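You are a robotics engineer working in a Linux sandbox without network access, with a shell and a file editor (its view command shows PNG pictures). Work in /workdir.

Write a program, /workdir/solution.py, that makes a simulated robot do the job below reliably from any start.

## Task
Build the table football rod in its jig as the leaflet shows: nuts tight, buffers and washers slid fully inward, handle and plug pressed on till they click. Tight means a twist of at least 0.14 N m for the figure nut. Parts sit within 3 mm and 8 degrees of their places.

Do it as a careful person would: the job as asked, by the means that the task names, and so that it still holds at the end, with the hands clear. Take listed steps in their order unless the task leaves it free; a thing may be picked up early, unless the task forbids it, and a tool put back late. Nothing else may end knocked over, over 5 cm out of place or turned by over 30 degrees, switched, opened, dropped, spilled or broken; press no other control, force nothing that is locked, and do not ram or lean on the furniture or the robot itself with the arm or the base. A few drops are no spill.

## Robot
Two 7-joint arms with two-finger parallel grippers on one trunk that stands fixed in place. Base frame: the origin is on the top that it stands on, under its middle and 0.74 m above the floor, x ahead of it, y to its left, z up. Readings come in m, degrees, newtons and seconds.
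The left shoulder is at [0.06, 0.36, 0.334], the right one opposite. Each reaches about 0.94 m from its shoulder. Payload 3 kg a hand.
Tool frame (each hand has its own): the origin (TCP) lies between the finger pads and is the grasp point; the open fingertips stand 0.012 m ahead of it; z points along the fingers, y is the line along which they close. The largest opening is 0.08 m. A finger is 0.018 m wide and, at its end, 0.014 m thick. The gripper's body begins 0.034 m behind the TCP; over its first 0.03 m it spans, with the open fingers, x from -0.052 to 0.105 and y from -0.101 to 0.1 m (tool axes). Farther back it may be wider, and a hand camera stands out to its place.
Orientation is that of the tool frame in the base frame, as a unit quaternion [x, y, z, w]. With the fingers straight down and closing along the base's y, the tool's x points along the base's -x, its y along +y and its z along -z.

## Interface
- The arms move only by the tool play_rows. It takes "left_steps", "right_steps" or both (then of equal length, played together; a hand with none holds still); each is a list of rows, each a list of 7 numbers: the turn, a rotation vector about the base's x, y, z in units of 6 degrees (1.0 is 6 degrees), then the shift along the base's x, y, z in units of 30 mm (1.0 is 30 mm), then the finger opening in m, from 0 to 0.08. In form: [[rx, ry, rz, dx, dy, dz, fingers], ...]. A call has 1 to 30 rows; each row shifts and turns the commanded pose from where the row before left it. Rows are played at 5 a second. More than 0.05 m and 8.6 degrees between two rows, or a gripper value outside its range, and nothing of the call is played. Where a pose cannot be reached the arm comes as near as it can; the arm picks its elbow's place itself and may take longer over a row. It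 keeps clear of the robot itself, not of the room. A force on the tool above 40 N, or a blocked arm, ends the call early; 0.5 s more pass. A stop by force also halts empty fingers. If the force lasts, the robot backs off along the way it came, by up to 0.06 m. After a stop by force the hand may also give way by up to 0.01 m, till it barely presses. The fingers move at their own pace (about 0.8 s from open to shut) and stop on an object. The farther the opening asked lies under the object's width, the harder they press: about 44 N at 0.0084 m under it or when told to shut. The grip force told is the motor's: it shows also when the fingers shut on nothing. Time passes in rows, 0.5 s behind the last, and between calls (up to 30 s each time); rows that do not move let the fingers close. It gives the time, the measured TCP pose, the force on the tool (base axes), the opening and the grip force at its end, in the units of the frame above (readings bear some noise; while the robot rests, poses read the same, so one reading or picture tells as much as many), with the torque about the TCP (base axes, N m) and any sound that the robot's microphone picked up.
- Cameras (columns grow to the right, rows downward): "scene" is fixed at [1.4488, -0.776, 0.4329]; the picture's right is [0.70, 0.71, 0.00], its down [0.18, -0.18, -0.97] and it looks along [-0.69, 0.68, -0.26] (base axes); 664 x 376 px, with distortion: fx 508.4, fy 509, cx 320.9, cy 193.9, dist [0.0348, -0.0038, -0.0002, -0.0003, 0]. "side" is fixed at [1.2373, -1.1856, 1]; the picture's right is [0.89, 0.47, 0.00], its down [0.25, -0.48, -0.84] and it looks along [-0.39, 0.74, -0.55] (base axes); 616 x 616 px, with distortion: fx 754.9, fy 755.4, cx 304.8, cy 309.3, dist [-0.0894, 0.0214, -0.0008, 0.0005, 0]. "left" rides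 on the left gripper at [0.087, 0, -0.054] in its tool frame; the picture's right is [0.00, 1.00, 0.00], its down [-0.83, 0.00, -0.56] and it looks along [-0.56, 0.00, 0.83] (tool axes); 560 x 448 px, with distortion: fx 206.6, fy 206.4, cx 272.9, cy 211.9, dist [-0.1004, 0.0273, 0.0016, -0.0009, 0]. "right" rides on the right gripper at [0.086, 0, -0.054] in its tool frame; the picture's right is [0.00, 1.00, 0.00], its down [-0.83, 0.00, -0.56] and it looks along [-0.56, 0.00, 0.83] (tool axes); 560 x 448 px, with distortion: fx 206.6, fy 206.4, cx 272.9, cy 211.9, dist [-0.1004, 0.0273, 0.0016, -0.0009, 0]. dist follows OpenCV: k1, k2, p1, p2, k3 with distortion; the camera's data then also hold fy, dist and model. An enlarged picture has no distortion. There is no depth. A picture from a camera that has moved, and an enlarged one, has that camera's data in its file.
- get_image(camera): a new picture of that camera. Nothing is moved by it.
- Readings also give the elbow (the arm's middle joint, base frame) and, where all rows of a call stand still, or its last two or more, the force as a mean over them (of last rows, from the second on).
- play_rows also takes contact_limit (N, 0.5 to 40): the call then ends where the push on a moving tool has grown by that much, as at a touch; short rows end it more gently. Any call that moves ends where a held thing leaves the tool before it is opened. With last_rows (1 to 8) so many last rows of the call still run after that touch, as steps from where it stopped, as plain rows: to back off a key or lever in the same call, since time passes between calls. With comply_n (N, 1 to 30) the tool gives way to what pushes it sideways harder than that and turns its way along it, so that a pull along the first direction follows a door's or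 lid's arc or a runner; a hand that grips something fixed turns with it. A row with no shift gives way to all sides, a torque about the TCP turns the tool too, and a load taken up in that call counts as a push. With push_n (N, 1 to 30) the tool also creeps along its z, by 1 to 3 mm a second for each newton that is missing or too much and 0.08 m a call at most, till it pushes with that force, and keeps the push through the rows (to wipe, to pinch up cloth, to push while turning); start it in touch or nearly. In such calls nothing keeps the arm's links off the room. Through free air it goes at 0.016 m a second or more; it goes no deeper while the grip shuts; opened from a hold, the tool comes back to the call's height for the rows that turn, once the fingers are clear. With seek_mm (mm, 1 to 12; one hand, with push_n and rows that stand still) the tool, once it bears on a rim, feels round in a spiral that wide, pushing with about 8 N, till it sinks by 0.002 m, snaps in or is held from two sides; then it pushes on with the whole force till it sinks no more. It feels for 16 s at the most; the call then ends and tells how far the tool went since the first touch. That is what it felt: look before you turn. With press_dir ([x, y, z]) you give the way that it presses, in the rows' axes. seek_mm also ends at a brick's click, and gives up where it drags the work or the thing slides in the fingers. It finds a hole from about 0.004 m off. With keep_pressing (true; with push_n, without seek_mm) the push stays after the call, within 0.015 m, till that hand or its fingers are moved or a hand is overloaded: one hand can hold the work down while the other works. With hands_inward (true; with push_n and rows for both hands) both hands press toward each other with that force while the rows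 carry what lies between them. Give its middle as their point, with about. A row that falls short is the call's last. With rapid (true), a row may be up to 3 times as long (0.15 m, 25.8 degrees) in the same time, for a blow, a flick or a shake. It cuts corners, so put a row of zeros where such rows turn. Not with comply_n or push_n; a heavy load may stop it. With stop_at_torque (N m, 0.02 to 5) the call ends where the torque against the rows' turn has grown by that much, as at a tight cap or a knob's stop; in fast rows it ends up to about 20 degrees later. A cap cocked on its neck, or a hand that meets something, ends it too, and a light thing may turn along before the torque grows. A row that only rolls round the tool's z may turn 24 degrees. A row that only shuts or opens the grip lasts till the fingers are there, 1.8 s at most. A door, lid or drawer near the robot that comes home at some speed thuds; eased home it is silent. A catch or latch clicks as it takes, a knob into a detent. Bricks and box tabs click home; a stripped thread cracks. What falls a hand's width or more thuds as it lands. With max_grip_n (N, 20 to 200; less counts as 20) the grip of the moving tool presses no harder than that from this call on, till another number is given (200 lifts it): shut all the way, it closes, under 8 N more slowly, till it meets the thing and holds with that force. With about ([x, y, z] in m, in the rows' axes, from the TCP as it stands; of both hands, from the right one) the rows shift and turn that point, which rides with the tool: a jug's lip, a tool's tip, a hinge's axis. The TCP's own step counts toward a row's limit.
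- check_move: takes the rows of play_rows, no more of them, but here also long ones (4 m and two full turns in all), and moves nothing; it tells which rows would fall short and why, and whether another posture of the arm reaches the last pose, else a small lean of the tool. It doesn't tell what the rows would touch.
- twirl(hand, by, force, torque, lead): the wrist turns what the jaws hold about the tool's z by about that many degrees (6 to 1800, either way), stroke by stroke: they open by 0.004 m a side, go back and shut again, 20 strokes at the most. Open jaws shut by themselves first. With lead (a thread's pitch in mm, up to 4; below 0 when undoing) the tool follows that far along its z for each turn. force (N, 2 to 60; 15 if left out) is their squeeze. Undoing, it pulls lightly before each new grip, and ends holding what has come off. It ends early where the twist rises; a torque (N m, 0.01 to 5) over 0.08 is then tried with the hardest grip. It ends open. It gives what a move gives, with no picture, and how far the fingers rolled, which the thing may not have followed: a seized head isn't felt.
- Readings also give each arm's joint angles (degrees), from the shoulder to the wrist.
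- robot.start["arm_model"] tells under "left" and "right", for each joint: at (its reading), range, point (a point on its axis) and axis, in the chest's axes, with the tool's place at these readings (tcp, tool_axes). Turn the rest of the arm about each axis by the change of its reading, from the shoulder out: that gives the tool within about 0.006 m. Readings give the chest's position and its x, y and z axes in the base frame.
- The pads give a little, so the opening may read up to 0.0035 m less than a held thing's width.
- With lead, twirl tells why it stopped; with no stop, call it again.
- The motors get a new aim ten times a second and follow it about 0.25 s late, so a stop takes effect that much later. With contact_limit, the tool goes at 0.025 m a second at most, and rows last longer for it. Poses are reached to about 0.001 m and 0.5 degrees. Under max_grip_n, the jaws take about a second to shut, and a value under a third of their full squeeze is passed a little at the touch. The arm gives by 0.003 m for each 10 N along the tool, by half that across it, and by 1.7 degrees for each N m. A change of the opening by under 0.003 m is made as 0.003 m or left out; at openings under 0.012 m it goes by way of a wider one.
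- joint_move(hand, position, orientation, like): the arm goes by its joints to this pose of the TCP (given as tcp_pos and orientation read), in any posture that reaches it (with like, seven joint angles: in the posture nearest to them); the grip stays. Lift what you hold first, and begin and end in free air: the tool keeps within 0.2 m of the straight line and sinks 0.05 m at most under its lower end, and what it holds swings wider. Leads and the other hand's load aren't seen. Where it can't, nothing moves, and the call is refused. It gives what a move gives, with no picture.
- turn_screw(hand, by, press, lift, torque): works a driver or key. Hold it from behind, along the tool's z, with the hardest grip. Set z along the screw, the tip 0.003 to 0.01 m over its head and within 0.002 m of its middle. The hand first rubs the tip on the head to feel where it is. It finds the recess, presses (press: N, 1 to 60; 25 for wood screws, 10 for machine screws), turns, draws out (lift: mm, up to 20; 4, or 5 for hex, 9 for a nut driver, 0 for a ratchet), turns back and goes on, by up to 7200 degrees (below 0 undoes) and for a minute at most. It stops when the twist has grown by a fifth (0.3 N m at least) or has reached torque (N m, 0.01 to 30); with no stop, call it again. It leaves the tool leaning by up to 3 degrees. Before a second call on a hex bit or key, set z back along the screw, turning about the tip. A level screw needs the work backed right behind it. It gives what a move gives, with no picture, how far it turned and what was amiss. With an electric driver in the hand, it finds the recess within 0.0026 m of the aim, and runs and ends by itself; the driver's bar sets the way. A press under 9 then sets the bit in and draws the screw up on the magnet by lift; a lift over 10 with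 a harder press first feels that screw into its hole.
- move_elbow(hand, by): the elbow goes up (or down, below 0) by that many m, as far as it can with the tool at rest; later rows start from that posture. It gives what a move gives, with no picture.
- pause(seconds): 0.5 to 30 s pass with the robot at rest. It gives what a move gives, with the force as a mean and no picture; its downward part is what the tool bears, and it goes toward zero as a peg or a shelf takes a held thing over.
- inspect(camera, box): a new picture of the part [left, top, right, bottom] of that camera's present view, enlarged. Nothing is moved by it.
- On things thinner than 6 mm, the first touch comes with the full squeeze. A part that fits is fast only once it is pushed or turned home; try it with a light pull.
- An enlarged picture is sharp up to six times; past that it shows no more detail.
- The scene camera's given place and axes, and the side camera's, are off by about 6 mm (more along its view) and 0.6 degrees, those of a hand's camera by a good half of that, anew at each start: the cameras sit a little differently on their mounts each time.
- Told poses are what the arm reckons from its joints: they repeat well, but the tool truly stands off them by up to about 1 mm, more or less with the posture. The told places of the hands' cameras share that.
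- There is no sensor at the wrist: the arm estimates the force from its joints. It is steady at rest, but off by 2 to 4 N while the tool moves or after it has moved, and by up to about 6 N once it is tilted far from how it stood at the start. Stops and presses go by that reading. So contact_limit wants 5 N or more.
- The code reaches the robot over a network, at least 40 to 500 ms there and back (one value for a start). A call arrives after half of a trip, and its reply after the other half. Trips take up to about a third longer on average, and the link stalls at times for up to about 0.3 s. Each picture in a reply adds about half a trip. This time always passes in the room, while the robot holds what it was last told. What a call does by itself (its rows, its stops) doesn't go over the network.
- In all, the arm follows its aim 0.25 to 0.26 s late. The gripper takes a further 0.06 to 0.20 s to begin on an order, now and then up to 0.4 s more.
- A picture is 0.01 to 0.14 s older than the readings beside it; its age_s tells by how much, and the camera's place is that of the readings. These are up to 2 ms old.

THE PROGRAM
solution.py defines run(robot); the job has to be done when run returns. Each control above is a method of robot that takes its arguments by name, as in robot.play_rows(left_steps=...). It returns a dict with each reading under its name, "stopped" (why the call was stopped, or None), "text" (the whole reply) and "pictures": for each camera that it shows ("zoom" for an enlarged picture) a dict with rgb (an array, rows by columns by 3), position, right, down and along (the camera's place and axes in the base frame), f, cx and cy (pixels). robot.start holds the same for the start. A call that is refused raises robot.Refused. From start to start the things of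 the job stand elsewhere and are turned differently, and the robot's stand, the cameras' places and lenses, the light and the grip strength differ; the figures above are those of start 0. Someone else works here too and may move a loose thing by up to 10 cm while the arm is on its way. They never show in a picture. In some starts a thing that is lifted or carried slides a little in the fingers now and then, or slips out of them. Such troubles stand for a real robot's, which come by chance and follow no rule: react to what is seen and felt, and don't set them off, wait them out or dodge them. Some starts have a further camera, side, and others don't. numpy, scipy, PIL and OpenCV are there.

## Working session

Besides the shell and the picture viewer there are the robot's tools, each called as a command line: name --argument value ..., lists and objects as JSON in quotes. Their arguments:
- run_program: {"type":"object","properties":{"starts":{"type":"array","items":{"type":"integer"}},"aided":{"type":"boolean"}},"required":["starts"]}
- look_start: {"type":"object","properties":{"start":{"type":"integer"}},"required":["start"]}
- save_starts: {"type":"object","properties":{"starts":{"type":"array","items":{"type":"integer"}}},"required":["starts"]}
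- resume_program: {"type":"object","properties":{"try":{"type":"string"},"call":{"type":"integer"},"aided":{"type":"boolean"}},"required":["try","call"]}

Start 0 reads:
t: 0.0
left_tcp_pos: [0.6238, 0.3139, 0.3141]
left_orientation: [0.0, 1.0, 0.0, 0.0]
left_contact_force: [0.0, 0.0, 0.0]
left_ft_torque: [0.0, 0.0, 0.0]
left_finger_gap: 0.08
left_finger_force: 0.1
left_joint angles: [2.0, 4.0, 2.7, 116.2, -0.2, 59.8, 4.9]
left_elbow: [0.164, 0.352, 0.6429]
right_tcp_pos: [0.6478, -0.1652, 0.3036]
right_orientation: [-0.001, 1.0, 0.001, 0.0]
right_contact_force: [0.0, 0.0, 0.0]
right_ft_torque: [0.0, 0.0, 0.0]
right_finger_gap: 0.08
right_finger_force: 0.0
right_joint angles: [14.4, 13.6, 4.2, 105.0, -1.0, 61.5, 18.9]
right_elbow: [0.2081, -0.3159, 0.622]
chest position: [0.0002, -0.0, 0.3341]
chest axes: [[1.0, 0.0, 0.0], [0.0, 1.0, 0.0], [0.0, 0.0, 1.0]]
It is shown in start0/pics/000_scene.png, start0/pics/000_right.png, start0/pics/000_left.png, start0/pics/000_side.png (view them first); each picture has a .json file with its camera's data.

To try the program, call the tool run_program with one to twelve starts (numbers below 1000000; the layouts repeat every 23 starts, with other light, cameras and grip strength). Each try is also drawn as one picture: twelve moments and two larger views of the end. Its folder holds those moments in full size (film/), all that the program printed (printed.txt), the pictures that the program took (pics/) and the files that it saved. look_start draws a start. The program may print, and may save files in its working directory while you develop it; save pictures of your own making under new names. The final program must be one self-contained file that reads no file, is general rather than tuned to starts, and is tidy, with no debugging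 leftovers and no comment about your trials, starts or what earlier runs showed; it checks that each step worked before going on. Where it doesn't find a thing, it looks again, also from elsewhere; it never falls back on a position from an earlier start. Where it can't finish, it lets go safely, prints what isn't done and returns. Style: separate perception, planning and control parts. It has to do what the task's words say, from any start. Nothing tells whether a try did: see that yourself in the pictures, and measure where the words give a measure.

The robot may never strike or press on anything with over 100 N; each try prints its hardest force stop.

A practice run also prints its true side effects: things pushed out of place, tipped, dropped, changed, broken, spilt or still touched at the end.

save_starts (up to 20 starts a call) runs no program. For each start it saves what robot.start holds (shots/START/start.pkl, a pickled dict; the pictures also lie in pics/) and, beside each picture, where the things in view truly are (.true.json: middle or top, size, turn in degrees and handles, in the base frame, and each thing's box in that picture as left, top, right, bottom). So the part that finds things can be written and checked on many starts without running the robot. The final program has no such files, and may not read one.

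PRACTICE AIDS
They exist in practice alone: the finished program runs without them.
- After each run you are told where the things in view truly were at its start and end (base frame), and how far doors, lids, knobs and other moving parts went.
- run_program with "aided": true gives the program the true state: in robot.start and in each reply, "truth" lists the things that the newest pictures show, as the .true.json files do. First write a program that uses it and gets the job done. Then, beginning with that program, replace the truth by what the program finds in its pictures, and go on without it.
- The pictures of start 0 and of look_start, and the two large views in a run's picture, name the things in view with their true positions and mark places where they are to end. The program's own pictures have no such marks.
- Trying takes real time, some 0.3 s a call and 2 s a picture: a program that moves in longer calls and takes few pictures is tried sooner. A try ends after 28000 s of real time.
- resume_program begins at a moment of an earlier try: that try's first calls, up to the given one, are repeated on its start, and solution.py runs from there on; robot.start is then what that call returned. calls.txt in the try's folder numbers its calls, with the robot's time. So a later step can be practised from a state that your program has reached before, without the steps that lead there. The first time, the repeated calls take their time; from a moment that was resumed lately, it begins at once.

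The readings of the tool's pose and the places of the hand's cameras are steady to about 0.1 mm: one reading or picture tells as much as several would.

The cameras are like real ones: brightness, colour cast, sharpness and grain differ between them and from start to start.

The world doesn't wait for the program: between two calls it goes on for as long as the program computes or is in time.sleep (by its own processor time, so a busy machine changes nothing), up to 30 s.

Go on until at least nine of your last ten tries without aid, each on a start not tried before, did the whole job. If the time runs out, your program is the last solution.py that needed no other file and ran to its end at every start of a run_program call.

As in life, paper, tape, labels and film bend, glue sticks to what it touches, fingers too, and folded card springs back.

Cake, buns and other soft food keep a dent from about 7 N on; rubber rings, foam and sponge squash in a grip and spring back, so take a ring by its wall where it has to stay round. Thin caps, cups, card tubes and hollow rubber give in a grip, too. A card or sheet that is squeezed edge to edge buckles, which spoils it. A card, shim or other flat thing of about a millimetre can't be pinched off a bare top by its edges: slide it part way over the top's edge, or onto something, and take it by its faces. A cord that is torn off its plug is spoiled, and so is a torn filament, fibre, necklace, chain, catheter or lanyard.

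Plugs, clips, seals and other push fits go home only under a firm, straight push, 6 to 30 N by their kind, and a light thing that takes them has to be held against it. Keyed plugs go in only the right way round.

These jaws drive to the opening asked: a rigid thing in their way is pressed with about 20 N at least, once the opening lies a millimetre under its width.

```bash
cd /workdir; ls -laR . | head -100; nproc; free -g; python3 -V
```

```text
.:
total 16
drwxr-xr-x  4 agent agent 4096 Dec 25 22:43 .
drwxr-xr-x 22 root  root  4096 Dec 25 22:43 ..
drwxr-xr-x  2 agent agent 4096 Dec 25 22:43 pics
drwxr-xr-x  3 agent agent 4096 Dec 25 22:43 start0

./pics:
total 8
drwxr-xr-x 2 agent agent 4096 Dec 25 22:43 .
drwxr-xr-x 4 agent agent 4096 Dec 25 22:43 ..

./start0:
total 12
drwxr-xr-x 3 agent agent 4096 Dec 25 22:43 .
drwxr-xr-x 4 agent agent 4096 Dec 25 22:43 ..
drwxr-xr-x 2 agent agent 4096 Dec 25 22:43 pics

./start0/pics:
total 1592
drwxr-xr-x 2 agent agent   4096 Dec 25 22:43 .
drwxr-xr-x 3 agent agent   4096 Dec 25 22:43 ..
-rw-r--r-- 1 agent agent    273 Jan  1  1970 000_left.json
-rw-r--r-- 1 agent agent 326017 Jan  1  1970 000_left.png
-rw-r--r-- 1 agent agent    268 Jan  1  1970 000_right.json
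-rw-r--r-- 1 agent agent 306846 Jan  1  1970 000_right.png
-rw-r--r-- 1 agent agent    277 Jan  1  1970 000_scene.json
-rw-r--r-- 1 agent agent 419988 Jan  1  1970 000_scene.png
-rw-r--r-- 1 agent agent    272 Jan  1  1970 000_side.json
-rw-r--r-- 1 agent agent 545300 Jan  1  1970 000_side.png
2
               total        used        free      shared  buff/cache   available
Mem:               3           0           3           0           0           3
Swap:              0           0           0
Python 3.13.15
```

View /workdir/start0/pics/000_scene.png

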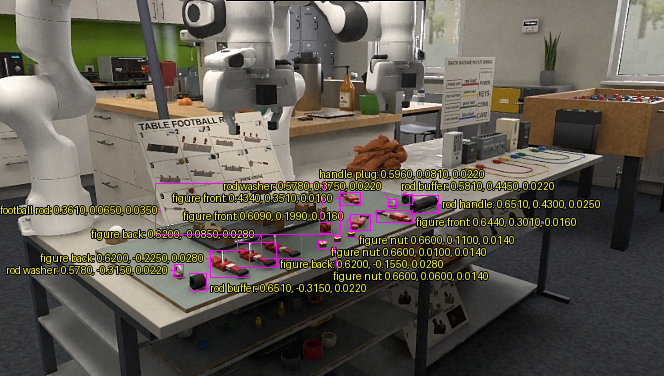

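View /workdir/start0/pics/000_right.png

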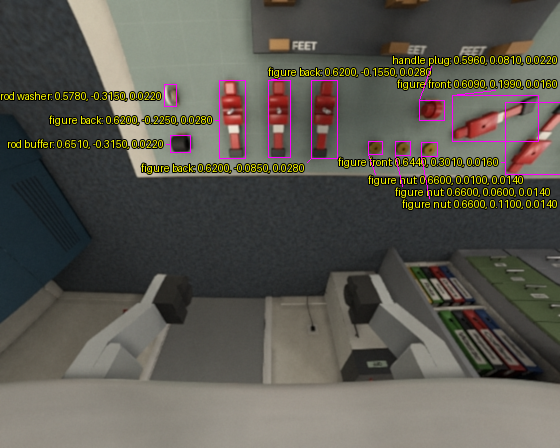

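View /workdir/start0/pics/000_left.png

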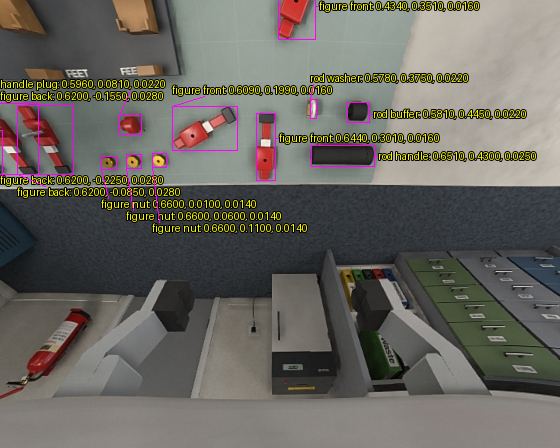

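View /workdir/start0/pics/000_side.png

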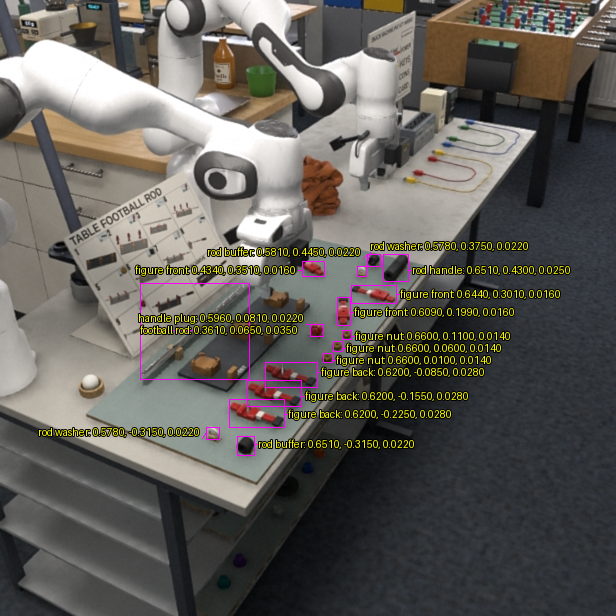

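save_starts --starts '[0,1,2,3,4,5,6,7,8,9,10,11,12,13,14,15,16,17,18,19]'

```text
shots/0: start.pkl, pics/000_scene.true.json, pics/000_right.true.json, pics/000_left.true.json, pics/000_side.true.json
shots/1: start.pkl, pics/000_scene.true.json, pics/000_right.true.json, pics/000_left.true.json, pics/000_side.true.json
shots/2: start.pkl, pics/000_scene.true.json, pics/000_right.true.json, pics/000_left.true.json, pics/000_side.true.json
shots/3: start.pkl, pics/000_scene.true.json, pics/000_right.true.json, pics/000_left.true.json, pics/000_side.true.json
shots/4: start.pkl, pics/000_scene.true.json, pics/000_right.true.json, pics/000_left.true.json, pics/000_side.true.json
shots/5: start.pkl, pics/000_scene.true.json, pics/000_right.true.json, pics/000_left.true.json, pics/000_side.true.json
shots/6: start.pkl, pics/000_scene.true.json, pics/000_right.true.json, pics/000_left.true.json, pics/000_side.true.json
shots/7: start.pkl, pics/000_scene.true.json, pics/000_right.true.json, pics/000_left.true.json, pics/000_side.true.json
shots/8: start.pkl, pics/000_scene.true.json, pics/000_right.true.json, pics/000_left.true.json, pics/000_side.true.json
shots/9: start.pkl, pics/000_scene.true.json, pics/000_right.true.json, pics/000_left.true.json, pics/000_side.true.json
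shots/10: start.pkl, pics/000_scene.true.json, pics/000_right.true.json, pics/000_left.true.json, pics/000_side.true.json
shots/11: start.pkl, pics/000_scene.true.json, pics/000_right.true.json, pics/000_left.true.json, pics/000_side.true.json
shots/12: start.pkl, pics/000_scene.true.json, pics/000_right.true.json, pics/000_left.true.json, pics/000_side.true.json
shots/13: start.pkl, pics/000_scene.true.json, pics/000_right.true.json, pics/000_left.true.json, pics/000_side.true.json
shots/14: start.pkl, pics/000_scene.true.json, pics/000_right.true.json, pics/000_left.true.json, pics/000_side.true.json
shots/15: start.pkl, pics/000_scene.true.json, pics/000_right.true.json, pics/000_left.true.json, pics/000_side.true.json
shots/16: start.pkl, pics/000_scene.true.json, pics/000_right.true.json, pics/000_left.true.json, pics/000_side.true.json
shots/17: start.pkl, pics/000_scene.true.json, pics/000_right.true.json, pics/000_left.true.json, pics/000_side.true.json
shots/18: start.pkl, pics/000_scene.true.json, pics/000_right.true.json, pics/000_left.true.json, pics/000_side.true.json
shots/19: start.pkl, pics/000_scene.true.json, pics/000_right.true.json, pics/000_left.true.json, pics/000_side.true.json
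```

```bash
cd /workdir; cat start0/pics/*.json; pip list 2>/dev/null
```

```text
{"position": [0.5381, 0.3134, 0.3678], "right": [0.0004, 1.0, -0.0016], "down": [0.8278, 0.0006, 0.561], "along": [0.561, -0.0015, -0.8278], "f": 206.6, "cx": 272.9, "cy": 211.9, "fy": 206.4, "dist": [-0.1004, 0.0273, 0.0016, -0.0009, 0], "model": "radial", "age_s": 0.043}{"position": [0.5602, -0.1649, 0.3565], "right": [-0.0002, 1.0, -0.0], "down": [0.8278, 0.0002, 0.561], "along": [0.561, 0.0, -0.8278], "f": 206.6, "cx": 272.9, "cy": 211.9, "fy": 206.4, "dist": [-0.1004, 0.0273, 0.0016, -0.0009, 0], "model": "radial", "age_s": 0.036}{"position": [1.4488, -0.776, 0.4329], "right": [0.7039, 0.7103, 0.0], "down": [0.1817, -0.1801, -0.9667], "along": [-0.6866, 0.6805, -0.2558], "f": 508.4, "cx": 320.9, "cy": 193.9, "fy": 509.0, "dist": [0.0348, -0.0038, -0.0002, -0.0003, 0], "model": "radial", "age_s": 0.063}{"position": [1.2373, -1.1856, 1.0], "right": [0.8853, 0.465, 0.0], "down": [0.2548, -0.485, -0.8366], "along": [-0.3891, 0.7406, -0.5478], "f": 754.9, "cx": 304.8, "cy": 309.3, "fy": 755.4, "dist": [-0.0894, 0.0214, -0.0008, 0.0005, 0], "model": "radial", "age_s": 0.053}
```

```bash
cd /workdir; ls shots/0 shots/0/pics; cat shots/0/pics/000_side.true.json; echo; python3 -c "
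import pickle
d=pickle.load(open('shots/0/start.pkl','rb'))
for k,v in d.items():
    if k=='pictures':
        for c,p in v.items(): print(c,{a:(b if a!='rgb' else b.shape) for a,b in p.items()})
    else: print(k,':',v)
"; python3 -c "import cv2,scipy,numpy,PIL;print(cv2.__version__,scipy.__version__,numpy.__version__,PIL.__version__)"; python3 -c "import matplotlib"; which gcc g++
```

```text
shots/0:
pics
start.pkl

shots/0/pics:
000_left.json
000_left.png
000_left.true.json
000_right.json
000_right.png
000_right.true.json
000_scene.json
000_scene.png
000_scene.true.json
000_side.json
000_side.png
000_side.true.json
{"time_s": 0.0, "things": [{"name": "figure back", "centre": [0.62, -0.225, 0.028], "size": [0.03, 0.115, 0.038], "yaw": 90.0, "tilt": 0, "foot_top_z": [0.009, 0.047], "box": [229, 399, 284, 427]}, {"name": "figure front", "centre": [0.644, 0.301, 0.016], "size": [0.03, 0.115, 0.014], "yaw": -94.0, "tilt": 0, "foot_top_z": [0.009, 0.023], "box": [351, 285, 396, 303]}, {"name": "figure back", "centre": [0.62, -0.155, 0.028], "size": [0.03, 0.115, 0.038], "yaw": 90.0, "tilt": 0, "foot_top_z": [0.009, 0.047], "box": [247, 380, 301, 406]}, {"name": "figure front", "centre": [0.609, 0.199, 0.016], "size": [0.03, 0.115, 0.014], "yaw": -155.0, "tilt": 0, "foot_top_z": [0.009, 0.023], "box": [337, 297, 350, 325]}, {"name": "figure back", "centre": [0.62, -0.085, 0.028], "size": [0.03, 0.115, 0.038], "yaw": 90.0, "tilt": 0, "foot_top_z": [0.009, 0.047], "box": [265, 362, 317, 387]}, {"name": "figure front", "centre": [0.434, 0.351, 0.016], "size": [0.03, 0.115, 0.014], "yaw": -113.0, "tilt": 0, "foot_top_z": [0.009, 0.023], "box": [302, 261, 324, 276]}, {"name": "football rod", "centre": [0.361, 0.065, 0.035], "size": [0.014, 0.014, 0.63], "yaw": 180.0, "tilt": 90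, "foot_top_z": [0.027, 0.043], "box": [140, 283, 249, 379]}, {"name": "rod buffer", "centre": [0.651, -0.315, 0.022], "size": [0.027, 0.027, 0.022], "yaw": 180.0, "tilt": 90, "foot_top_z": [0.008, 0.037], "box": [237, 436, 254, 455]}, {"name": "rod washer", "centre": [0.578, -0.315, 0.022], "size": [0.027, 0.027, 0.004], "yaw": 0.0, "tilt": 90, "foot_top_z": [0.007, 0.037], "box": [206, 427, 219, 439]}, {"name": "rod buffer", "centre": [0.581, 0.445, 0.022], "size": [0.027, 0.027, 0.022], "yaw": 180.0, "tilt": 90, "foot_top_z": [0.008, 0.037], "box": [367, 254, 380, 266]}, {"name": "rod washer", "centre": [0.578, 0.375, 0.022], "size": [0.027, 0.027, 0.004], "yaw": 0.0, "tilt": 90, "foot_top_z": [0.007, 0.037], "box": [357, 266, 366, 276]}, {"name": "figure nut", "centre": [0.66, 0.01, 0.014], "size": [0.021, 0.021, 0.01], "yaw": 90.0, "tilt": 0, "foot_top_z": [0.009, 0.019], "box": [323, 353, 332, 362]}, {"name": "figure nut", "centre": [0.66, 0.06, 0.014], "size": [0.021, 0.021, 0.01], "yaw": 90.0, "tilt": 0, "foot_top_z": [0.009, 0.019], "box": [333, 341, 342, 351]}, {"name": "figure nut", "centre": [0.66, 0.11, 0.014], "size": [0.021, 0.021, 0.01], "yaw": 90.0, "tilt": 0, "foot_top_z": [0.009, 0.019], "box": [342, 330, 351, 339]}, {"name": "rod handle", "centre": [0.651, 0.43, 0.025], "size": [0.032, 0.032, 0.1], "yaw": 180.0, "tilt": 90, "foot_top_z": [0.008, 0.042], "box": [383, 254, 408, 281]}, {"name": "handle plug", "centre": [0.596, 0.081, 0.022], "size": [0.027, 0.027, 0.022], "yaw": -124.0, "tilt": 94, "foot_top_z": [0.007, 0.037], "box": [310, 324, 323, 336]}]}
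stopped : None
text : t: 0.0
left_tcp_pos: [0.6238, 0.3139, 0.3141]
left_orientation: [0.0, 1.0, 0.0, 0.0]
left_contact_force: [0.0, 0.0, 0.0]
left_ft_torque: [0.0, 0.0, 0.0]
left_finger_gap: 0.08
left_finger_force: 0.1
left_joint angles: [2.0, 4.0, 2.7, 116.2, -0.2, 59.8, 4.9]
left_elbow: [0.164, 0.352, 0.6429]
right_tcp_pos: [0.6478, -0.1652, 0.3036]
right_orientation: [-0.001, 1.0, 0.001, 0.0]
right_contact_force: [0.0, 0.0, 0.0]
right_ft_torque: [0.0, 0.0, 0.0]
right_finger_gap: 0.08
right_finger_force: 0.0
right_joint angles: [14.4, 13.6, 4.2, 105.0, -1.0, 61.5, 18.9]
right_elbow: [0.2081, -0.3159, 0.622]
chest position: [0.0002, -0.0, 0.3341]
chest axes: [[1.0, 0.0, 0.0], [0.0, 1.0, 0.0], [0.0, 0.0, 1.0]]
t : 0.0
left_tcp_pos : [0.6238, 0.3139, 0.3141]
left_orientation : [0.0, 1.0, 0.0, 0.0]
left_contact_force : [0.0, 0.0, 0.0]
left_ft_torque : [0.0, 0.0, 0.0]
left_finger_gap : 0.08
left_finger_force : 0.1
left_joint angles : [2.0, 4.0, 2.7, 116.2, -0.2, 59.8, 4.9]
left_elbow : [0.164, 0.352, 0.6429]
right_tcp_pos : [0.6478, -0.1652, 0.3036]
right_orientation : [-0.001, 1.0, 0.001, 0.0]
right_contact_force : [0.0, 0.0, 0.0]
right_ft_torque : [0.0, 0.0, 0.0]
right_finger_gap : 0.08
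right_finger_force : 0.0
right_joint angles : [14.4, 13.6, 4.2, 105.0, -1.0, 61.5, 18.9]
right_elbow : [0.2081, -0.3159, 0.622]
chest position : [0.0002, -0.0, 0.3341]
chest axes : [[1.0, 0.0, 0.0], [0.0, 1.0, 0.0], [0.0, 0.0, 1.0]]
scene {'position': array([ 1.4488, -0.776 ,  0.4329]), 'right': array([0.7039, 0.7103, 0.    ]), 'down': array([ 0.1817, -0.1801, -0.9667]), 'along': array([-0.6866,  0.6805, -0.2558]), 'f': 508.4, 'cx': 320.9, 'cy': 193.9, 'fy': 509.0, 'dist': array([ 0.0348, -0.0038, -0.0002, -0.0003,  0.    ]), 'model': 'radial', 'age_s': 0.063, 'rgb': (376, 664, 3)}
right {'position': array([ 0.5602, -0.1649,  0.3565]), 'right': array([-2.e-04,  1.e+00, -0.e+00]), 'down': array([8.278e-01, 2.000e-04, 5.610e-01]), 'along': array([ 0.561 ,  0.    , -0.8278]), 'f': 206.6, 'cx': 272.9, 'cy': 211.9, 'fy': 206.4, 'dist': array([-0.1004,  0.0273,  0.0016, -0.0009,  0.    ]), 'model': 'radial', 'age_s': 0.036, 'rgb': (448, 560, 3)}
left {'position': array([0.5381, 0.3134, 0.3678]), 'right': array([ 4.0e-04,  1.0e+00, -1.6e-03]), 'down': array([8.278e-01, 6.000e-04, 5.610e-01]), 'along': array([ 0.561 , -0.0015, -0.8278]), 'f': 206.6, 'cx': 272.9, 'cy': 211.9, 'fy': 206.4, 'dist': array([-0.1004,  0.0273,  0.0016, -0.0009,  0.    ]), 'model': 'radial', 'age_s': 0.043, 'rgb': (448, 560, 3)}
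side {'position': array([ 1.2373, -1.1856,  1.    ]), 'right': array([0.8853, 0.465 , 0.    ]), 'down': array([ 0.2548, -0.485 , -0.8366]), 'along': array([-0.3891,  0.7406, -0.5478]), 'f': 754.9, 'cx': 304.8, 'cy': 309.3, 'fy': 755.4, 'dist': array([-0.0894,  0.0214, -0.0008,  0.0005,  0.    ]), 'model': 'radial', 'age_s': 0.053, 'rgb': (616, 616, 3)}
arm_model : {'left': {'at': [2.04, 4.03, 2.7, 116.24, -0.21, 59.75, 4.87], 'range': [[-164.0, 164.0], [-99.0, 99.0], [-164.0, 164.0], [6.0, 174.0], [-164.0, 164.0], [-33.0, 179.0], [-209.0, 119.0]], 'point': [[0.06, 0.36, 0.0], [0.06, 0.36, 0.0], [0.0822, 0.3592, 0.3153], [0.1642, 0.3524, 0.3095], [0.5362, 0.3212, 0.1872], [0.5362, 0.3212, 0.1872], [0.6238, 0.3138, 0.0801]], 'axis': [[0.0, 0.0, -1.0], [0.0356, 0.9994, 0.0], [-0.0703, 0.0025, -0.9975], [0.0825, 0.9966, -0.0033], [-0.8606, 0.0729, 0.5041], [0.0843, 0.9964, -0.0002], [0.0003, 0.0002, 1.0]], 'slides': [False, False, False, False, False, False, False], 'tcp': [0.6238, 0.3138, -0.0199], 'tool_axes': [[-1.0, -0.0006, 0.0003], [-0.0006, 1.0, -0.0002], [-0.0003, -0.0002, -1.0]]}, 'right': {'at': [14.41, 13.63, 4.22, 104.96, -1.05, 61.45, 18.94], 'range': [[-164.0, 164.0], [-99.0, 99.0], [-164.0, 164.0], [6.0, 174.0], [-164.0, 164.0], [-33.0, 179.0], [-209.0, 119.0]], 'point': [[0.06, -0.36, 0.0], [0.06, -0.36, 0.0], [0.1321, -0.3415, 0.3071], [0.2081, -0.3157, 0.2877], [0.5647, -0.1942, 0.1766], [0.5647, -0.1942, 0.1766], [0.6478, -0.1654, 0.0696]], 'axis': [[0.0, 0.0, 1.0], [-0.2489, 0.9685, 0.0], [0.2283, 0.0587, 0.9718], [-0.3175, 0.9481, 0.0173], [0.8302, 0.2868, -0.478], [-0.3258, 0.9454, 0.0013], [-0.0006, 0.0012, -1.0]], 'slides': [False, False, False, False, False, False, False], 'tcp': [0.6477, -0.1653, -0.0304], 'tool_axes': [[-1.0, -0.0012, 0.0006], [-0.0012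, 1.0, 0.0012], [-0.0006, 0.0012, -1.0]]}}
4.12.0 1.16.1 2.3.5 12.3.0Traceback (most recent call last):
  File "<string>", line 1, in <module>
    import matplotlib
ModuleNotFoundError: No module named 'matplotlib'
which: no gcc in (/usr/local/sbin:/usr/local/bin:/usr/sbin:/usr/bin:/sbin:/bin)
which: no g++ in (/usr/local/sbin:/usr/local/bin:/usr/sbin:/usr/bin:/sbin:/bin)
```

save_starts --starts '[20,21,22,23,24,25]'

```text
shots/20: start.pkl, pics/000_scene.true.json, pics/000_right.true.json, pics/000_left.true.json, pics/000_side.true.json
shots/21: start.pkl, pics/000_scene.true.json, pics/000_right.true.json, pics/000_left.true.json, pics/000_side.true.json
shots/22: start.pkl, pics/000_scene.true.json, pics/000_right.true.json, pics/000_left.true.json, pics/000_side.true.json
shots/23: start.pkl, pics/000_scene.true.json, pics/000_right.true.json, pics/000_left.true.json, pics/000_side.true.json
shots/24: start.pkl, pics/000_scene.true.json, pics/000_right.true.json, pics/000_left.true.json, pics/000_side.true.json
shots/25: start.pkl, pics/000_scene.true.json, pics/000_right.true.json, pics/000_left.true.json, pics/000_side.true.json
```

```bash
cd /workdir; cat > truth.py <<'E'
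import json,glob,pickle,sys
def truth(s):
    T={}
    for f in glob.glob(f'shots/{s}/pics/*.true.json'):
        for t in json.load(open(f))['things']:
            T[(t['name'],tuple(t.get('centre',[])))]=t
    return [T[k] for k in sorted(T)]
if __name__=='__main__':
  for s in map(int,sys.argv[1:]):
    d=pickle.load(open(f'shots/{s}/start.pkl','rb'))
    print('START',s,list(d['pictures']),d['left_tcp_pos'],d['right_tcp_pos'],d['chest position'])
    for t in truth(s):
        print('  ',t['name'],t['centre'],t['size'],t['yaw'],t['tilt'],t['foot_top_z'],{k:v for k,v in t.items() if k not in('name','centre','size','yaw','tilt','foot_top_z','box')} or '')
E
python3 truth.py 0 1 2 3 4 5 6 7 8 23
```

```text
START 0 ['scene', 'right', 'left', 'side'] [0.6238, 0.3139, 0.3141] [0.6478, -0.1652, 0.3036] [0.0002, -0.0, 0.3341]
   figure back [0.62, -0.225, 0.028] [0.03, 0.115, 0.038] 90.0 0 [0.009, 0.047] 
   figure back [0.62, -0.155, 0.028] [0.03, 0.115, 0.038] 90.0 0 [0.009, 0.047] 
   figure back [0.62, -0.085, 0.028] [0.03, 0.115, 0.038] 90.0 0 [0.009, 0.047] 
   figure front [0.434, 0.351, 0.016] [0.03, 0.115, 0.014] -113.0 0 [0.009, 0.023] 
   figure front [0.609, 0.199, 0.016] [0.03, 0.115, 0.014] -155.0 0 [0.009, 0.023] 
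   figure front [0.644, 0.301, 0.016] [0.03, 0.115, 0.014] -94.0 0 [0.009, 0.023] 
   figure nut [0.66, 0.01, 0.014] [0.021, 0.021, 0.01] 90.0 0 [0.009, 0.019] 
   figure nut [0.66, 0.06, 0.014] [0.021, 0.021, 0.01] 90.0 0 [0.009, 0.019] 
   figure nut [0.66, 0.11, 0.014] [0.021, 0.021, 0.01] 90.0 0 [0.009, 0.019] 
   football rod [0.361, 0.065, 0.035] [0.014, 0.014, 0.63] 180.0 90 [0.027, 0.043] 
   handle plug [0.596, 0.081, 0.022] [0.027, 0.027, 0.022] -124.0 94 [0.007, 0.037] 
   rod buffer [0.581, 0.445, 0.022] [0.027, 0.027, 0.022] 180.0 90 [0.008, 0.037] 
   rod buffer [0.651, -0.315, 0.022] [0.027, 0.027, 0.022] 180.0 90 [0.008, 0.037] 
   rod handle [0.651, 0.43, 0.025] [0.032, 0.032, 0.1] 180.0 90 [0.008, 0.042] 
   rod washer [0.578, -0.315, 0.022] [0.027, 0.027, 0.004] 0.0 90 [0.007, 0.037] 
   rod washer [0.578, 0.375, 0.022] [0.027, 0.027, 0.004] 0.0 90 [0.007, 0.037] 
START 1 ['scene', 'right', 'left', 'side'] [0.4387, 0.3016, 0.3461] [0.6194, -0.0829, 0.3042] [-0.0, 0.0, 0.3339]
   figure back [0.619, -0.225, 0.028] [0.03, 0.115, 0.038] 90.0 0 [0.009, 0.047] 
   figure back [0.619, -0.155, 0.028] [0.03, 0.115, 0.038] 90.0 0 [0.009, 0.047] 
   figure back [0.619, -0.085, 0.028] [0.03, 0.115, 0.038] 90.0 0 [0.009, 0.047] 
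   figure front [0.489, 0.356, 0.016] [0.03, 0.115, 0.014] 101.0 0 [0.009, 0.023] 
   figure front [0.551, 0.253, 0.016] [0.03, 0.115, 0.014] -86.0 0 [0.009, 0.023] 
   figure front [0.62, 0.165, 0.016] [0.03, 0.115, 0.014] 90.0 0 [0.009, 0.023] 
   figure nut [0.66, 0.01, 0.014] [0.021, 0.021, 0.01] 90.0 0 [0.009, 0.019] 
   figure nut [0.66, 0.06, 0.014] [0.021, 0.021, 0.01] 90.0 0 [0.009, 0.019] 
   figure nut [0.66, 0.11, 0.014] [0.021, 0.021, 0.01] 90.0 0 [0.009, 0.019] 
   football rod [0.361, 0.065, 0.035] [0.014, 0.014, 0.63] 180.0 90 [0.027, 0.043] 
   handle plug [0.596, 0.081, 0.022] [0.027, 0.027, 0.022] -124.0 94 [0.007, 0.037] 
   rod buffer [0.581, 0.445, 0.022] [0.027, 0.027, 0.022] 180.0 90 [0.008, 0.037] 
   rod buffer [0.651, -0.315, 0.022] [0.027, 0.027, 0.022] 180.0 90 [0.008, 0.037] 
   rod handle [0.651, 0.43, 0.025] [0.032, 0.032, 0.1] 180.0 90 [0.008, 0.042] 
   rod washer [0.578, -0.315, 0.022] [0.027, 0.027, 0.004] 0.0 90 [0.007, 0.037] 
   rod washer [0.579, 0.375, 0.022] [0.027, 0.027, 0.004] 0.0 90 [0.007, 0.037] 
START 2 ['scene', 'right', 'left', 'side'] [0.5653, 0.3342, 0.2693] [0.5099, -0.1698, 0.2848] [0.0, 0.0001, 0.334]
   figure back [0.62, -0.225, 0.028] [0.03, 0.115, 0.038] 90.0 0 [0.009, 0.047] 
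   figure back [0.62, -0.155, 0.028] [0.03, 0.115, 0.038] 90.0 0 [0.009, 0.047] 
   figure back [0.62, -0.085, 0.028] [0.03, 0.115, 0.038] 90.0 0 [0.009, 0.047] 
   figure front [0.392, 0.295, 0.016] [0.03, 0.115, 0.014] 11.0 0 [0.009, 0.023] 
   figure front [0.516, 0.288, 0.016] [0.03, 0.115, 0.014] 8.0 0 [0.009, 0.023] 
   figure front [0.657, 0.286, 0.016] [0.03, 0.115, 0.014] 139.0 0 [0.009, 0.023] 
   figure nut [0.66, 0.01, 0.014] [0.021, 0.021, 0.01] 90.0 0 [0.009, 0.019] 
   figure nut [0.66, 0.06, 0.014] [0.021, 0.021, 0.01] 90.0 0 [0.009, 0.019] 
   figure nut [0.66, 0.11, 0.014] [0.021, 0.021, 0.01] 90.0 0 [0.009, 0.019] 
   football rod [0.361, 0.065, 0.035] [0.014, 0.014, 0.63] 180.0 90 [0.027, 0.043] 
   handle plug [0.596, 0.081, 0.022] [0.027, 0.027, 0.022] -124.0 94 [0.007, 0.037] 
   rod buffer [0.581, 0.445, 0.022] [0.027, 0.027, 0.022] 180.0 90 [0.008, 0.037] 
   rod buffer [0.651, -0.315, 0.022] [0.027, 0.027, 0.022] 180.0 90 [0.008, 0.037] 
   rod handle [0.651, 0.43, 0.025] [0.032, 0.032, 0.1] 180.0 90 [0.008, 0.042] 
   rod washer [0.578, -0.315, 0.022] [0.027, 0.027, 0.004] 0.0 90 [0.007, 0.037] 
   rod washer [0.578, 0.375, 0.022] [0.027, 0.027, 0.004] 0.0 90 [0.007, 0.037] 
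START 3 ['scene', 'right', 'left', 'side'] [0.5356, 0.3386, 0.3001] [0.584, -0.1674, 0.2732] [0.0, -0.0, 0.3341]
   figure back [0.62, -0.225, 0.028] [0.03, 0.115, 0.038] 90.0 0 [0.009, 0.047] 
   figure back [0.62, -0.155, 0.028] [0.03, 0.115, 0.038] 90.0 0 [0.009, 0.047] 
   figure back [0.62, -0.085, 0.028] [0.03, 0.115, 0.038] 90.0 0 [0.009, 0.047] 
   figure front [0.444, 0.245, 0.016] [0.03, 0.115, 0.014] -67.0 0 [0.009, 0.023] 
   figure front [0.619, 0.199, 0.016] [0.03, 0.115, 0.014] 67.0 0 [0.009, 0.023] 
   figure front [0.63, 0.303, 0.016] [0.03, 0.115, 0.014] -87.0 0 [0.009, 0.023] 
   figure nut [0.66, 0.01, 0.014] [0.021, 0.021, 0.01] 90.0 0 [0.009, 0.019] 
   figure nut [0.66, 0.06, 0.014] [0.021, 0.021, 0.01] 90.0 0 [0.009, 0.019] 
   figure nut [0.66, 0.11, 0.014] [0.021, 0.021, 0.01] 90.0 0 [0.009, 0.019] 
   football rod [0.361, 0.065, 0.035] [0.014, 0.014, 0.63] 180.0 90 [0.027, 0.043] 
   handle plug [0.596, 0.081, 0.022] [0.027, 0.027, 0.022] -124.0 94 [0.007, 0.037] 
   rod buffer [0.581, 0.445, 0.022] [0.027, 0.027, 0.022] 180.0 90 [0.008, 0.037] 
   rod buffer [0.651, -0.315, 0.022] [0.027, 0.027, 0.022] 180.0 90 [0.008, 0.037] 
   rod handle [0.651, 0.43, 0.025] [0.032, 0.032, 0.1] 180.0 90 [0.008, 0.042] 
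   rod washer [0.578, -0.315, 0.022] [0.027, 0.027, 0.004] 0.0 90 [0.007, 0.037] 
   rod washer [0.578, 0.375, 0.022] [0.027, 0.027, 0.004] 0.0 90 [0.007, 0.037] 
START 4 ['scene', 'right', 'left', 'side'] [0.5871, 0.3667, 0.2616] [0.5954, -0.1635, 0.2512] [0.0001, 0.0, 0.334]
   figure back [0.62, -0.225, 0.028] [0.03, 0.115, 0.038] 90.0 0 [0.009, 0.047] 
   figure back [0.62, -0.155, 0.028] [0.03, 0.115, 0.038] 90.0 0 [0.009, 0.047] 
   figure back [0.62, -0.085, 0.028] [0.03, 0.115, 0.038] 90.0 0 [0.009, 0.047] 
   figure front [0.419, 0.224, 0.016] [0.03, 0.115, 0.014] 83.0 0 [0.009, 0.023] 
   figure front [0.428, 0.318, 0.016] [0.03, 0.115, 0.014] -73.0 0 [0.009, 0.023] 
   figure front [0.574, 0.271, 0.016] [0.03, 0.115, 0.014] 167.0 0 [0.009, 0.023] 
   figure nut [0.66, 0.01, 0.014] [0.021, 0.021, 0.01] 90.0 0 [0.009, 0.019] 
   figure nut [0.66, 0.06, 0.014] [0.021, 0.021, 0.01] 90.0 0 [0.009, 0.019] 
   figure nut [0.66, 0.11, 0.014] [0.021, 0.021, 0.01] 90.0 0 [0.009, 0.019] 
   football rod [0.361, 0.065, 0.035] [0.014, 0.014, 0.63] 180.0 90 [0.027, 0.043] 
   handle plug [0.596, 0.081, 0.022] [0.027, 0.027, 0.022] -124.0 94 [0.007, 0.037] 
   rod buffer [0.581, 0.445, 0.022] [0.027, 0.027, 0.022] 180.0 90 [0.008, 0.037] 
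   rod buffer [0.651, -0.315, 0.022] [0.027, 0.027, 0.022] 180.0 90 [0.008, 0.037] 
   rod handle [0.651, 0.43, 0.025] [0.032, 0.032, 0.1] 180.0 90 [0.008, 0.042] 
   rod washer [0.578, -0.315, 0.022] [0.027, 0.027, 0.004] 0.0 90 [0.007, 0.037] 
   rod washer [0.578, 0.375, 0.022] [0.027, 0.027, 0.004] 0.0 90 [0.007, 0.037] 
START 5 ['scene', 'right', 'left', 'side'] [0.5587, 0.2849, 0.2885] [0.5492, -0.0946, 0.3445] [-0.0001, -0.0, 0.3339]
   figure back [0.62, -0.225, 0.028] [0.03, 0.115, 0.038] 90.0 0 [0.009, 0.047] 
   figure back [0.62, -0.155, 0.028] [0.03, 0.115, 0.038] 90.0 0 [0.009, 0.047] 
   figure back [0.62, -0.085, 0.028] [0.03, 0.115, 0.038] 90.0 0 [0.009, 0.047] 
   figure front [0.517, 0.313, 0.016] [0.03, 0.115, 0.014] -165.0 0 [0.009, 0.023] 
   figure front [0.622, 0.217, 0.016] [0.03, 0.115, 0.014] -92.0 0 [0.009, 0.023] 
   figure front [0.629, 0.154, 0.016] [0.03, 0.115, 0.014] -88.0 0 [0.009, 0.023] 
   figure nut [0.66, 0.01, 0.014] [0.021, 0.021, 0.01] 90.0 0 [0.009, 0.019] 
   figure nut [0.66, 0.06, 0.014] [0.021, 0.021, 0.01] 90.0 0 [0.009, 0.019] 
   figure nut [0.66, 0.11, 0.014] [0.021, 0.021, 0.01] 90.0 0 [0.009, 0.019] 
   football rod [0.361, 0.065, 0.035] [0.014, 0.014, 0.63] 180.0 90 [0.027, 0.043] 
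   handle plug [0.596, 0.081, 0.022] [0.027, 0.027, 0.022] -124.0 94 [0.007, 0.037] 
   rod buffer [0.581, 0.445, 0.022] [0.027, 0.027, 0.022] 180.0 90 [0.008, 0.037] 
   rod buffer [0.651, -0.315, 0.022] [0.027, 0.027, 0.022] 180.0 90 [0.008, 0.037] 
   rod handle [0.651, 0.43, 0.025] [0.032, 0.032, 0.1] 180.0 90 [0.008, 0.042] 
   rod washer [0.578, -0.315, 0.022] [0.027, 0.027, 0.004] 0.0 90 [0.007, 0.037] 
   rod washer [0.578, 0.375, 0.022] [0.027, 0.027, 0.004] 0.0 90 [0.007, 0.037] 
START 6 ['scene', 'right', 'left', 'side'] [0.5215, 0.4232, 0.2937] [0.5058, -0.1094, 0.3301] [-0.0, 0.0002, 0.334]
   figure back [0.62, -0.225, 0.028] [0.03, 0.115, 0.038] 90.0 0 [0.009, 0.047] 
   figure back [0.62, -0.155, 0.028] [0.03, 0.115, 0.038] 90.0 0 [0.009, 0.047] 
   figure back [0.62, -0.085, 0.028] [0.03, 0.115, 0.038] 90.0 0 [0.009, 0.047] 
   figure front [0.47, 0.262, 0.016] [0.03, 0.115, 0.014] 154.0 0 [0.009, 0.023] 
   figure front [0.619, 0.298, 0.016] [0.03, 0.115, 0.014] 37.0 0 [0.009, 0.023] 
   figure front [0.62, 0.165, 0.016] [0.03, 0.115, 0.014] 90.0 0 [0.009, 0.023] 
   figure nut [0.66, 0.01, 0.014] [0.021, 0.021, 0.01] 90.0 0 [0.009, 0.019] 
   figure nut [0.66, 0.06, 0.014] [0.021, 0.021, 0.01] 90.0 0 [0.009, 0.019] 
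   figure nut [0.66, 0.11, 0.014] [0.021, 0.021, 0.01] 90.0 0 [0.009, 0.019] 
   football rod [0.361, 0.065, 0.035] [0.014, 0.014, 0.63] 180.0 90 [0.027, 0.043] 
   handle plug [0.596, 0.081, 0.022] [0.027, 0.027, 0.022] -124.0 94 [0.007, 0.037] 
   rod buffer [0.581, 0.445, 0.022] [0.027, 0.027, 0.022] 180.0 90 [0.008, 0.037] 
   rod buffer [0.651, -0.315, 0.022] [0.027, 0.027, 0.022] 180.0 90 [0.008, 0.037] 
   rod handle [0.651, 0.43, 0.025] [0.032, 0.032, 0.1] 180.0 90 [0.008, 0.042] 
   rod washer [0.578, -0.315, 0.022] [0.027, 0.027, 0.004] 0.0 90 [0.007, 0.037] 
   rod washer [0.578, 0.375, 0.022] [0.027, 0.027, 0.004] 0.0 90 [0.007, 0.037] 
START 7 ['scene', 'right', 'left', 'side'] [0.5091, 0.2483, 0.3229] [0.6825, -0.1382, 0.2844] [-0.0, 0.0001, 0.3341]
   figure back [0.619, -0.225, 0.028] [0.03, 0.115, 0.038] 90.0 0 [0.009, 0.047] 
   figure back [0.619, -0.155, 0.028] [0.03, 0.115, 0.038] 90.0 0 [0.009, 0.047] 
   figure back [0.619, -0.085, 0.028] [0.03, 0.115, 0.038] 90.0 0 [0.009, 0.047] 
   figure front [0.45, 0.374, 0.016] [0.03, 0.115, 0.014] -176.0 0 [0.009, 0.023] 
   figure front [0.658, 0.184, 0.016] [0.03, 0.115, 0.014] 71.0 0 [0.009, 0.023] 
   figure front [0.659, 0.283, 0.016] [0.03, 0.115, 0.014] 133.0 0 [0.009, 0.023] 
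   figure nut [0.66, 0.01, 0.014] [0.021, 0.021, 0.01] 90.0 0 [0.009, 0.019] 
   figure nut [0.66, 0.06, 0.014] [0.021, 0.021, 0.01] 90.0 0 [0.009, 0.019] 
   figure nut [0.66, 0.11, 0.014] [0.021, 0.021, 0.01] 90.0 0 [0.009, 0.019] 
   football rod [0.361, 0.065, 0.035] [0.014, 0.014, 0.63] 180.0 90 [0.027, 0.043] 
   handle plug [0.596, 0.081, 0.022] [0.027, 0.027, 0.022] -124.0 94 [0.007, 0.037] 
   rod buffer [0.581, 0.445, 0.022] [0.027, 0.027, 0.022] 180.0 90 [0.008, 0.037] 
   rod buffer [0.651, -0.315, 0.022] [0.027, 0.027, 0.022] 180.0 90 [0.008, 0.037] 
   rod handle [0.651, 0.43, 0.025] [0.032, 0.032, 0.1] 180.0 90 [0.008, 0.042] 
   rod washer [0.578, -0.315, 0.022] [0.027, 0.027, 0.004] 0.0 90 [0.007, 0.037] 
   rod washer [0.579, 0.375, 0.022] [0.027, 0.027, 0.004] 0.0 90 [0.007, 0.037] 
START 8 ['scene', 'right', 'left', 'side'] [0.557, 0.3425, 0.3196] [0.5539, -0.0953, 0.3588] [0.0001, -0.0001, 0.3341]
   figure back [0.62, -0.225, 0.028] [0.03, 0.115, 0.038] 90.0 0 [0.009, 0.047] 
   figure back [0.62, -0.155, 0.028] [0.03, 0.115, 0.038] 90.0 0 [0.009, 0.047] 
   figure back [0.62, -0.085, 0.028] [0.03, 0.115, 0.038] 90.0 0 [0.009, 0.047] 
   figure front [0.46, 0.222, 0.016] [0.03, 0.115, 0.014] 104.0 0 [0.009, 0.023] 
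   figure front [0.62, 0.165, 0.016] [0.03, 0.115, 0.014] 90.0 0 [0.009, 0.023] 
   figure front [0.627, 0.236, 0.016] [0.03, 0.115, 0.014] -79.0 0 [0.009, 0.023] 
   figure nut [0.66, 0.01, 0.014] [0.021, 0.021, 0.01] 90.0 0 [0.009, 0.019] 
   figure nut [0.66, 0.06, 0.014] [0.021, 0.021, 0.01] 90.0 0 [0.009, 0.019] 
   figure nut [0.66, 0.11, 0.014] [0.021, 0.021, 0.01] 90.0 0 [0.009, 0.019] 
   football rod [0.361, 0.065, 0.035] [0.014, 0.014, 0.63] 180.0 90 [0.027, 0.043] 
   handle plug [0.596, 0.081, 0.022] [0.027, 0.027, 0.022] -124.0 94 [0.007, 0.037] 
   rod buffer [0.581, 0.445, 0.022] [0.027, 0.027, 0.022] 180.0 90 [0.008, 0.037] 
   rod buffer [0.651, -0.315, 0.022] [0.027, 0.027, 0.022] 180.0 90 [0.008, 0.037] 
   rod handle [0.651, 0.43, 0.025] [0.032, 0.032, 0.1] 180.0 90 [0.008, 0.042] 
   rod washer [0.578, -0.315, 0.022] [0.027, 0.027, 0.004] 0.0 90 [0.007, 0.037] 
   rod washer [0.578, 0.375, 0.022] [0.027, 0.027, 0.004] 0.0 90 [0.007, 0.037] 
START 23 ['scene', 'right', 'left', 'side'] [0.4768, 0.3533, 0.2729] [0.6501, -0.1741, 0.2827] [0.0001, 0.0001, 0.3338]
   figure back [0.62, -0.225, 0.028] [0.03, 0.115, 0.038] 90.0 0 [0.009, 0.047] 
   figure back [0.62, -0.155, 0.028] [0.03, 0.115, 0.038] 90.0 0 [0.009, 0.047] 
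   figure back [0.62, -0.085, 0.028] [0.03, 0.115, 0.038] 90.0 0 [0.009, 0.047] 
   figure front [0.434, 0.351, 0.016] [0.03, 0.115, 0.014] -113.0 0 [0.009, 0.023] 
   figure front [0.609, 0.199, 0.016] [0.03, 0.115, 0.014] -155.0 0 [0.009, 0.023] 
   figure front [0.644, 0.301, 0.016] [0.03, 0.115, 0.014] -94.0 0 [0.009, 0.023] 
   figure nut [0.66, 0.01, 0.014] [0.021, 0.021, 0.01] 90.0 0 [0.009, 0.019] 
   figure nut [0.66, 0.06, 0.014] [0.021, 0.021, 0.01] 90.0 0 [0.009, 0.019] 
   figure nut [0.66, 0.11, 0.014] [0.021, 0.021, 0.01] 90.0 0 [0.009, 0.019] 
   football rod [0.361, 0.065, 0.035] [0.014, 0.014, 0.63] 180.0 90 [0.027, 0.043] 
   handle plug [0.596, 0.081, 0.022] [0.027, 0.027, 0.022] -124.0 94 [0.007, 0.037] 
   rod buffer [0.581, 0.445, 0.022] [0.027, 0.027, 0.022] 180.0 90 [0.008, 0.037] 
   rod buffer [0.651, -0.315, 0.022] [0.027, 0.027, 0.022] 180.0 90 [0.008, 0.037] 
   rod handle [0.651, 0.43, 0.025] [0.032, 0.032, 0.1] 180.0 90 [0.008, 0.042] 
   rod washer [0.578, -0.315, 0.022] [0.027, 0.027, 0.004] 0.0 90 [0.007, 0.037] 
   rod washer [0.578, 0.375, 0.022] [0.027, 0.027, 0.004] 0.0 90 [0.007, 0.037] 
```

```bash
cd /workdir; python3 -c "
import cv2,numpy as np,glob
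ims=[]
for s in range(0,12):
    im=cv2.imread(f'shots/{s}/pics/000_scene.png'); im=cv2.resize(im,(664,376)); cv2.putText(im,str(s),(10,30),0,1,(0,255,255),2); ims.append(im)
cv2.imwrite('m.png',np.vstack([np.hstack(ims[i*3:i*3+3]) for i in range(4)]))
for s in range(26): print(s,[ (f.split('_')[-1],cv2.imread(f).shape[:2]) for f in sorted(glob.glob(f'shots/{s}/pics/*.png'))])
"
```

```text
0 [('left.png', (448, 560)), ('right.png', (448, 560)), ('scene.png', (376, 664)), ('side.png', (616, 616))]
1 [('left.png', (448, 560)), ('right.png', (448, 560)), ('scene.png', (376, 664)), ('side.png', (616, 616))]
2 [('left.png', (448, 560)), ('right.png', (448, 560)), ('scene.png', (376, 664)), ('side.png', (616, 616))]
3 [('left.png', (448, 560)), ('right.png', (448, 560)), ('scene.png', (376, 664)), ('side.png', (616, 616))]
4 [('left.png', (448, 560)), ('right.png', (448, 560)), ('scene.png', (376, 664)), ('side.png', (616, 616))]
5 [('left.png', (448, 560)), ('right.png', (448, 560)), ('scene.png', (376, 664)), ('side.png', (616, 616))]
6 [('left.png', (448, 560)), ('right.png', (448, 560)), ('scene.png', (376, 664)), ('side.png', (616, 616))]
7 [('left.png', (448, 560)), ('right.png', (448, 560)), ('scene.png', (376, 664)), ('side.png', (616, 616))]
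8 [('left.png', (448, 560)), ('right.png', (448, 560)), ('scene.png', (376, 664)), ('side.png', (616, 616))]
9 [('left.png', (448, 560)), ('right.png', (448, 560)), ('scene.png', (376, 664)), ('side.png', (616, 616))]
10 [('left.png', (448, 560)), ('right.png', (448, 560)), ('scene.png', (376, 664)), ('side.png', (616, 616))]
11 [('left.png', (448, 560)), ('right.png', (448, 560)), ('scene.png', (376, 664)), ('side.png', (616, 616))]
12 [('left.png', (448, 560)), ('right.png', (448, 560)), ('scene.png', (376, 664)), ('side.png', (616, 616))]
13 [('left.png', (448, 560)), ('right.png', (448, 560)), ('scene.png', (376, 664)), ('side.png', (616, 616))]
14 [('left.png', (448, 560)), ('right.png', (448, 560)), ('scene.png', (376, 664)), ('side.png', (616, 616))]
15 [('left.png', (448, 560)), ('right.png', (448, 560)), ('scene.png', (376, 664)), ('side.png', (616, 616))]
16 [('left.png', (448, 560)), ('right.png', (448, 560)), ('scene.png', (376, 664)), ('side.png', (616, 616))]
17 [('left.png', (448, 560)), ('right.png', (448, 560)), ('scene.png', (376, 664)), ('side.png', (616, 616))]
18 [('left.png', (448, 560)), ('right.png', (448, 560)), ('scene.png', (376, 664)), ('side.png', (616, 616))]
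19 [('left.png', (448, 560)), ('right.png', (448, 560)), ('scene.png', (376, 664)), ('side.png', (616, 616))]
20 [('left.png', (448, 560)), ('right.png', (448, 560)), ('scene.png', (376, 664)), ('side.png', (616, 616))]
21 [('left.png', (448, 560)), ('right.png', (448, 560)), ('scene.png', (376, 664)), ('side.png', (616, 616))]
22 [('left.png', (448, 560)), ('right.png', (448, 560)), ('scene.png', (376, 664)), ('side.png', (616, 616))]
23 [('left.png', (448, 560)), ('right.png', (448, 560)), ('scene.png', (376, 664)), ('side.png', (616, 616))]
24 [('left.png', (448, 560)), ('right.png', (448, 560)), ('scene.png', (376, 664)), ('side.png', (616, 616))]
25 [('left.png', (448, 560)), ('right.png', (448, 560)), ('scene.png', (376, 664)), ('side.png', (616, 616))]
```

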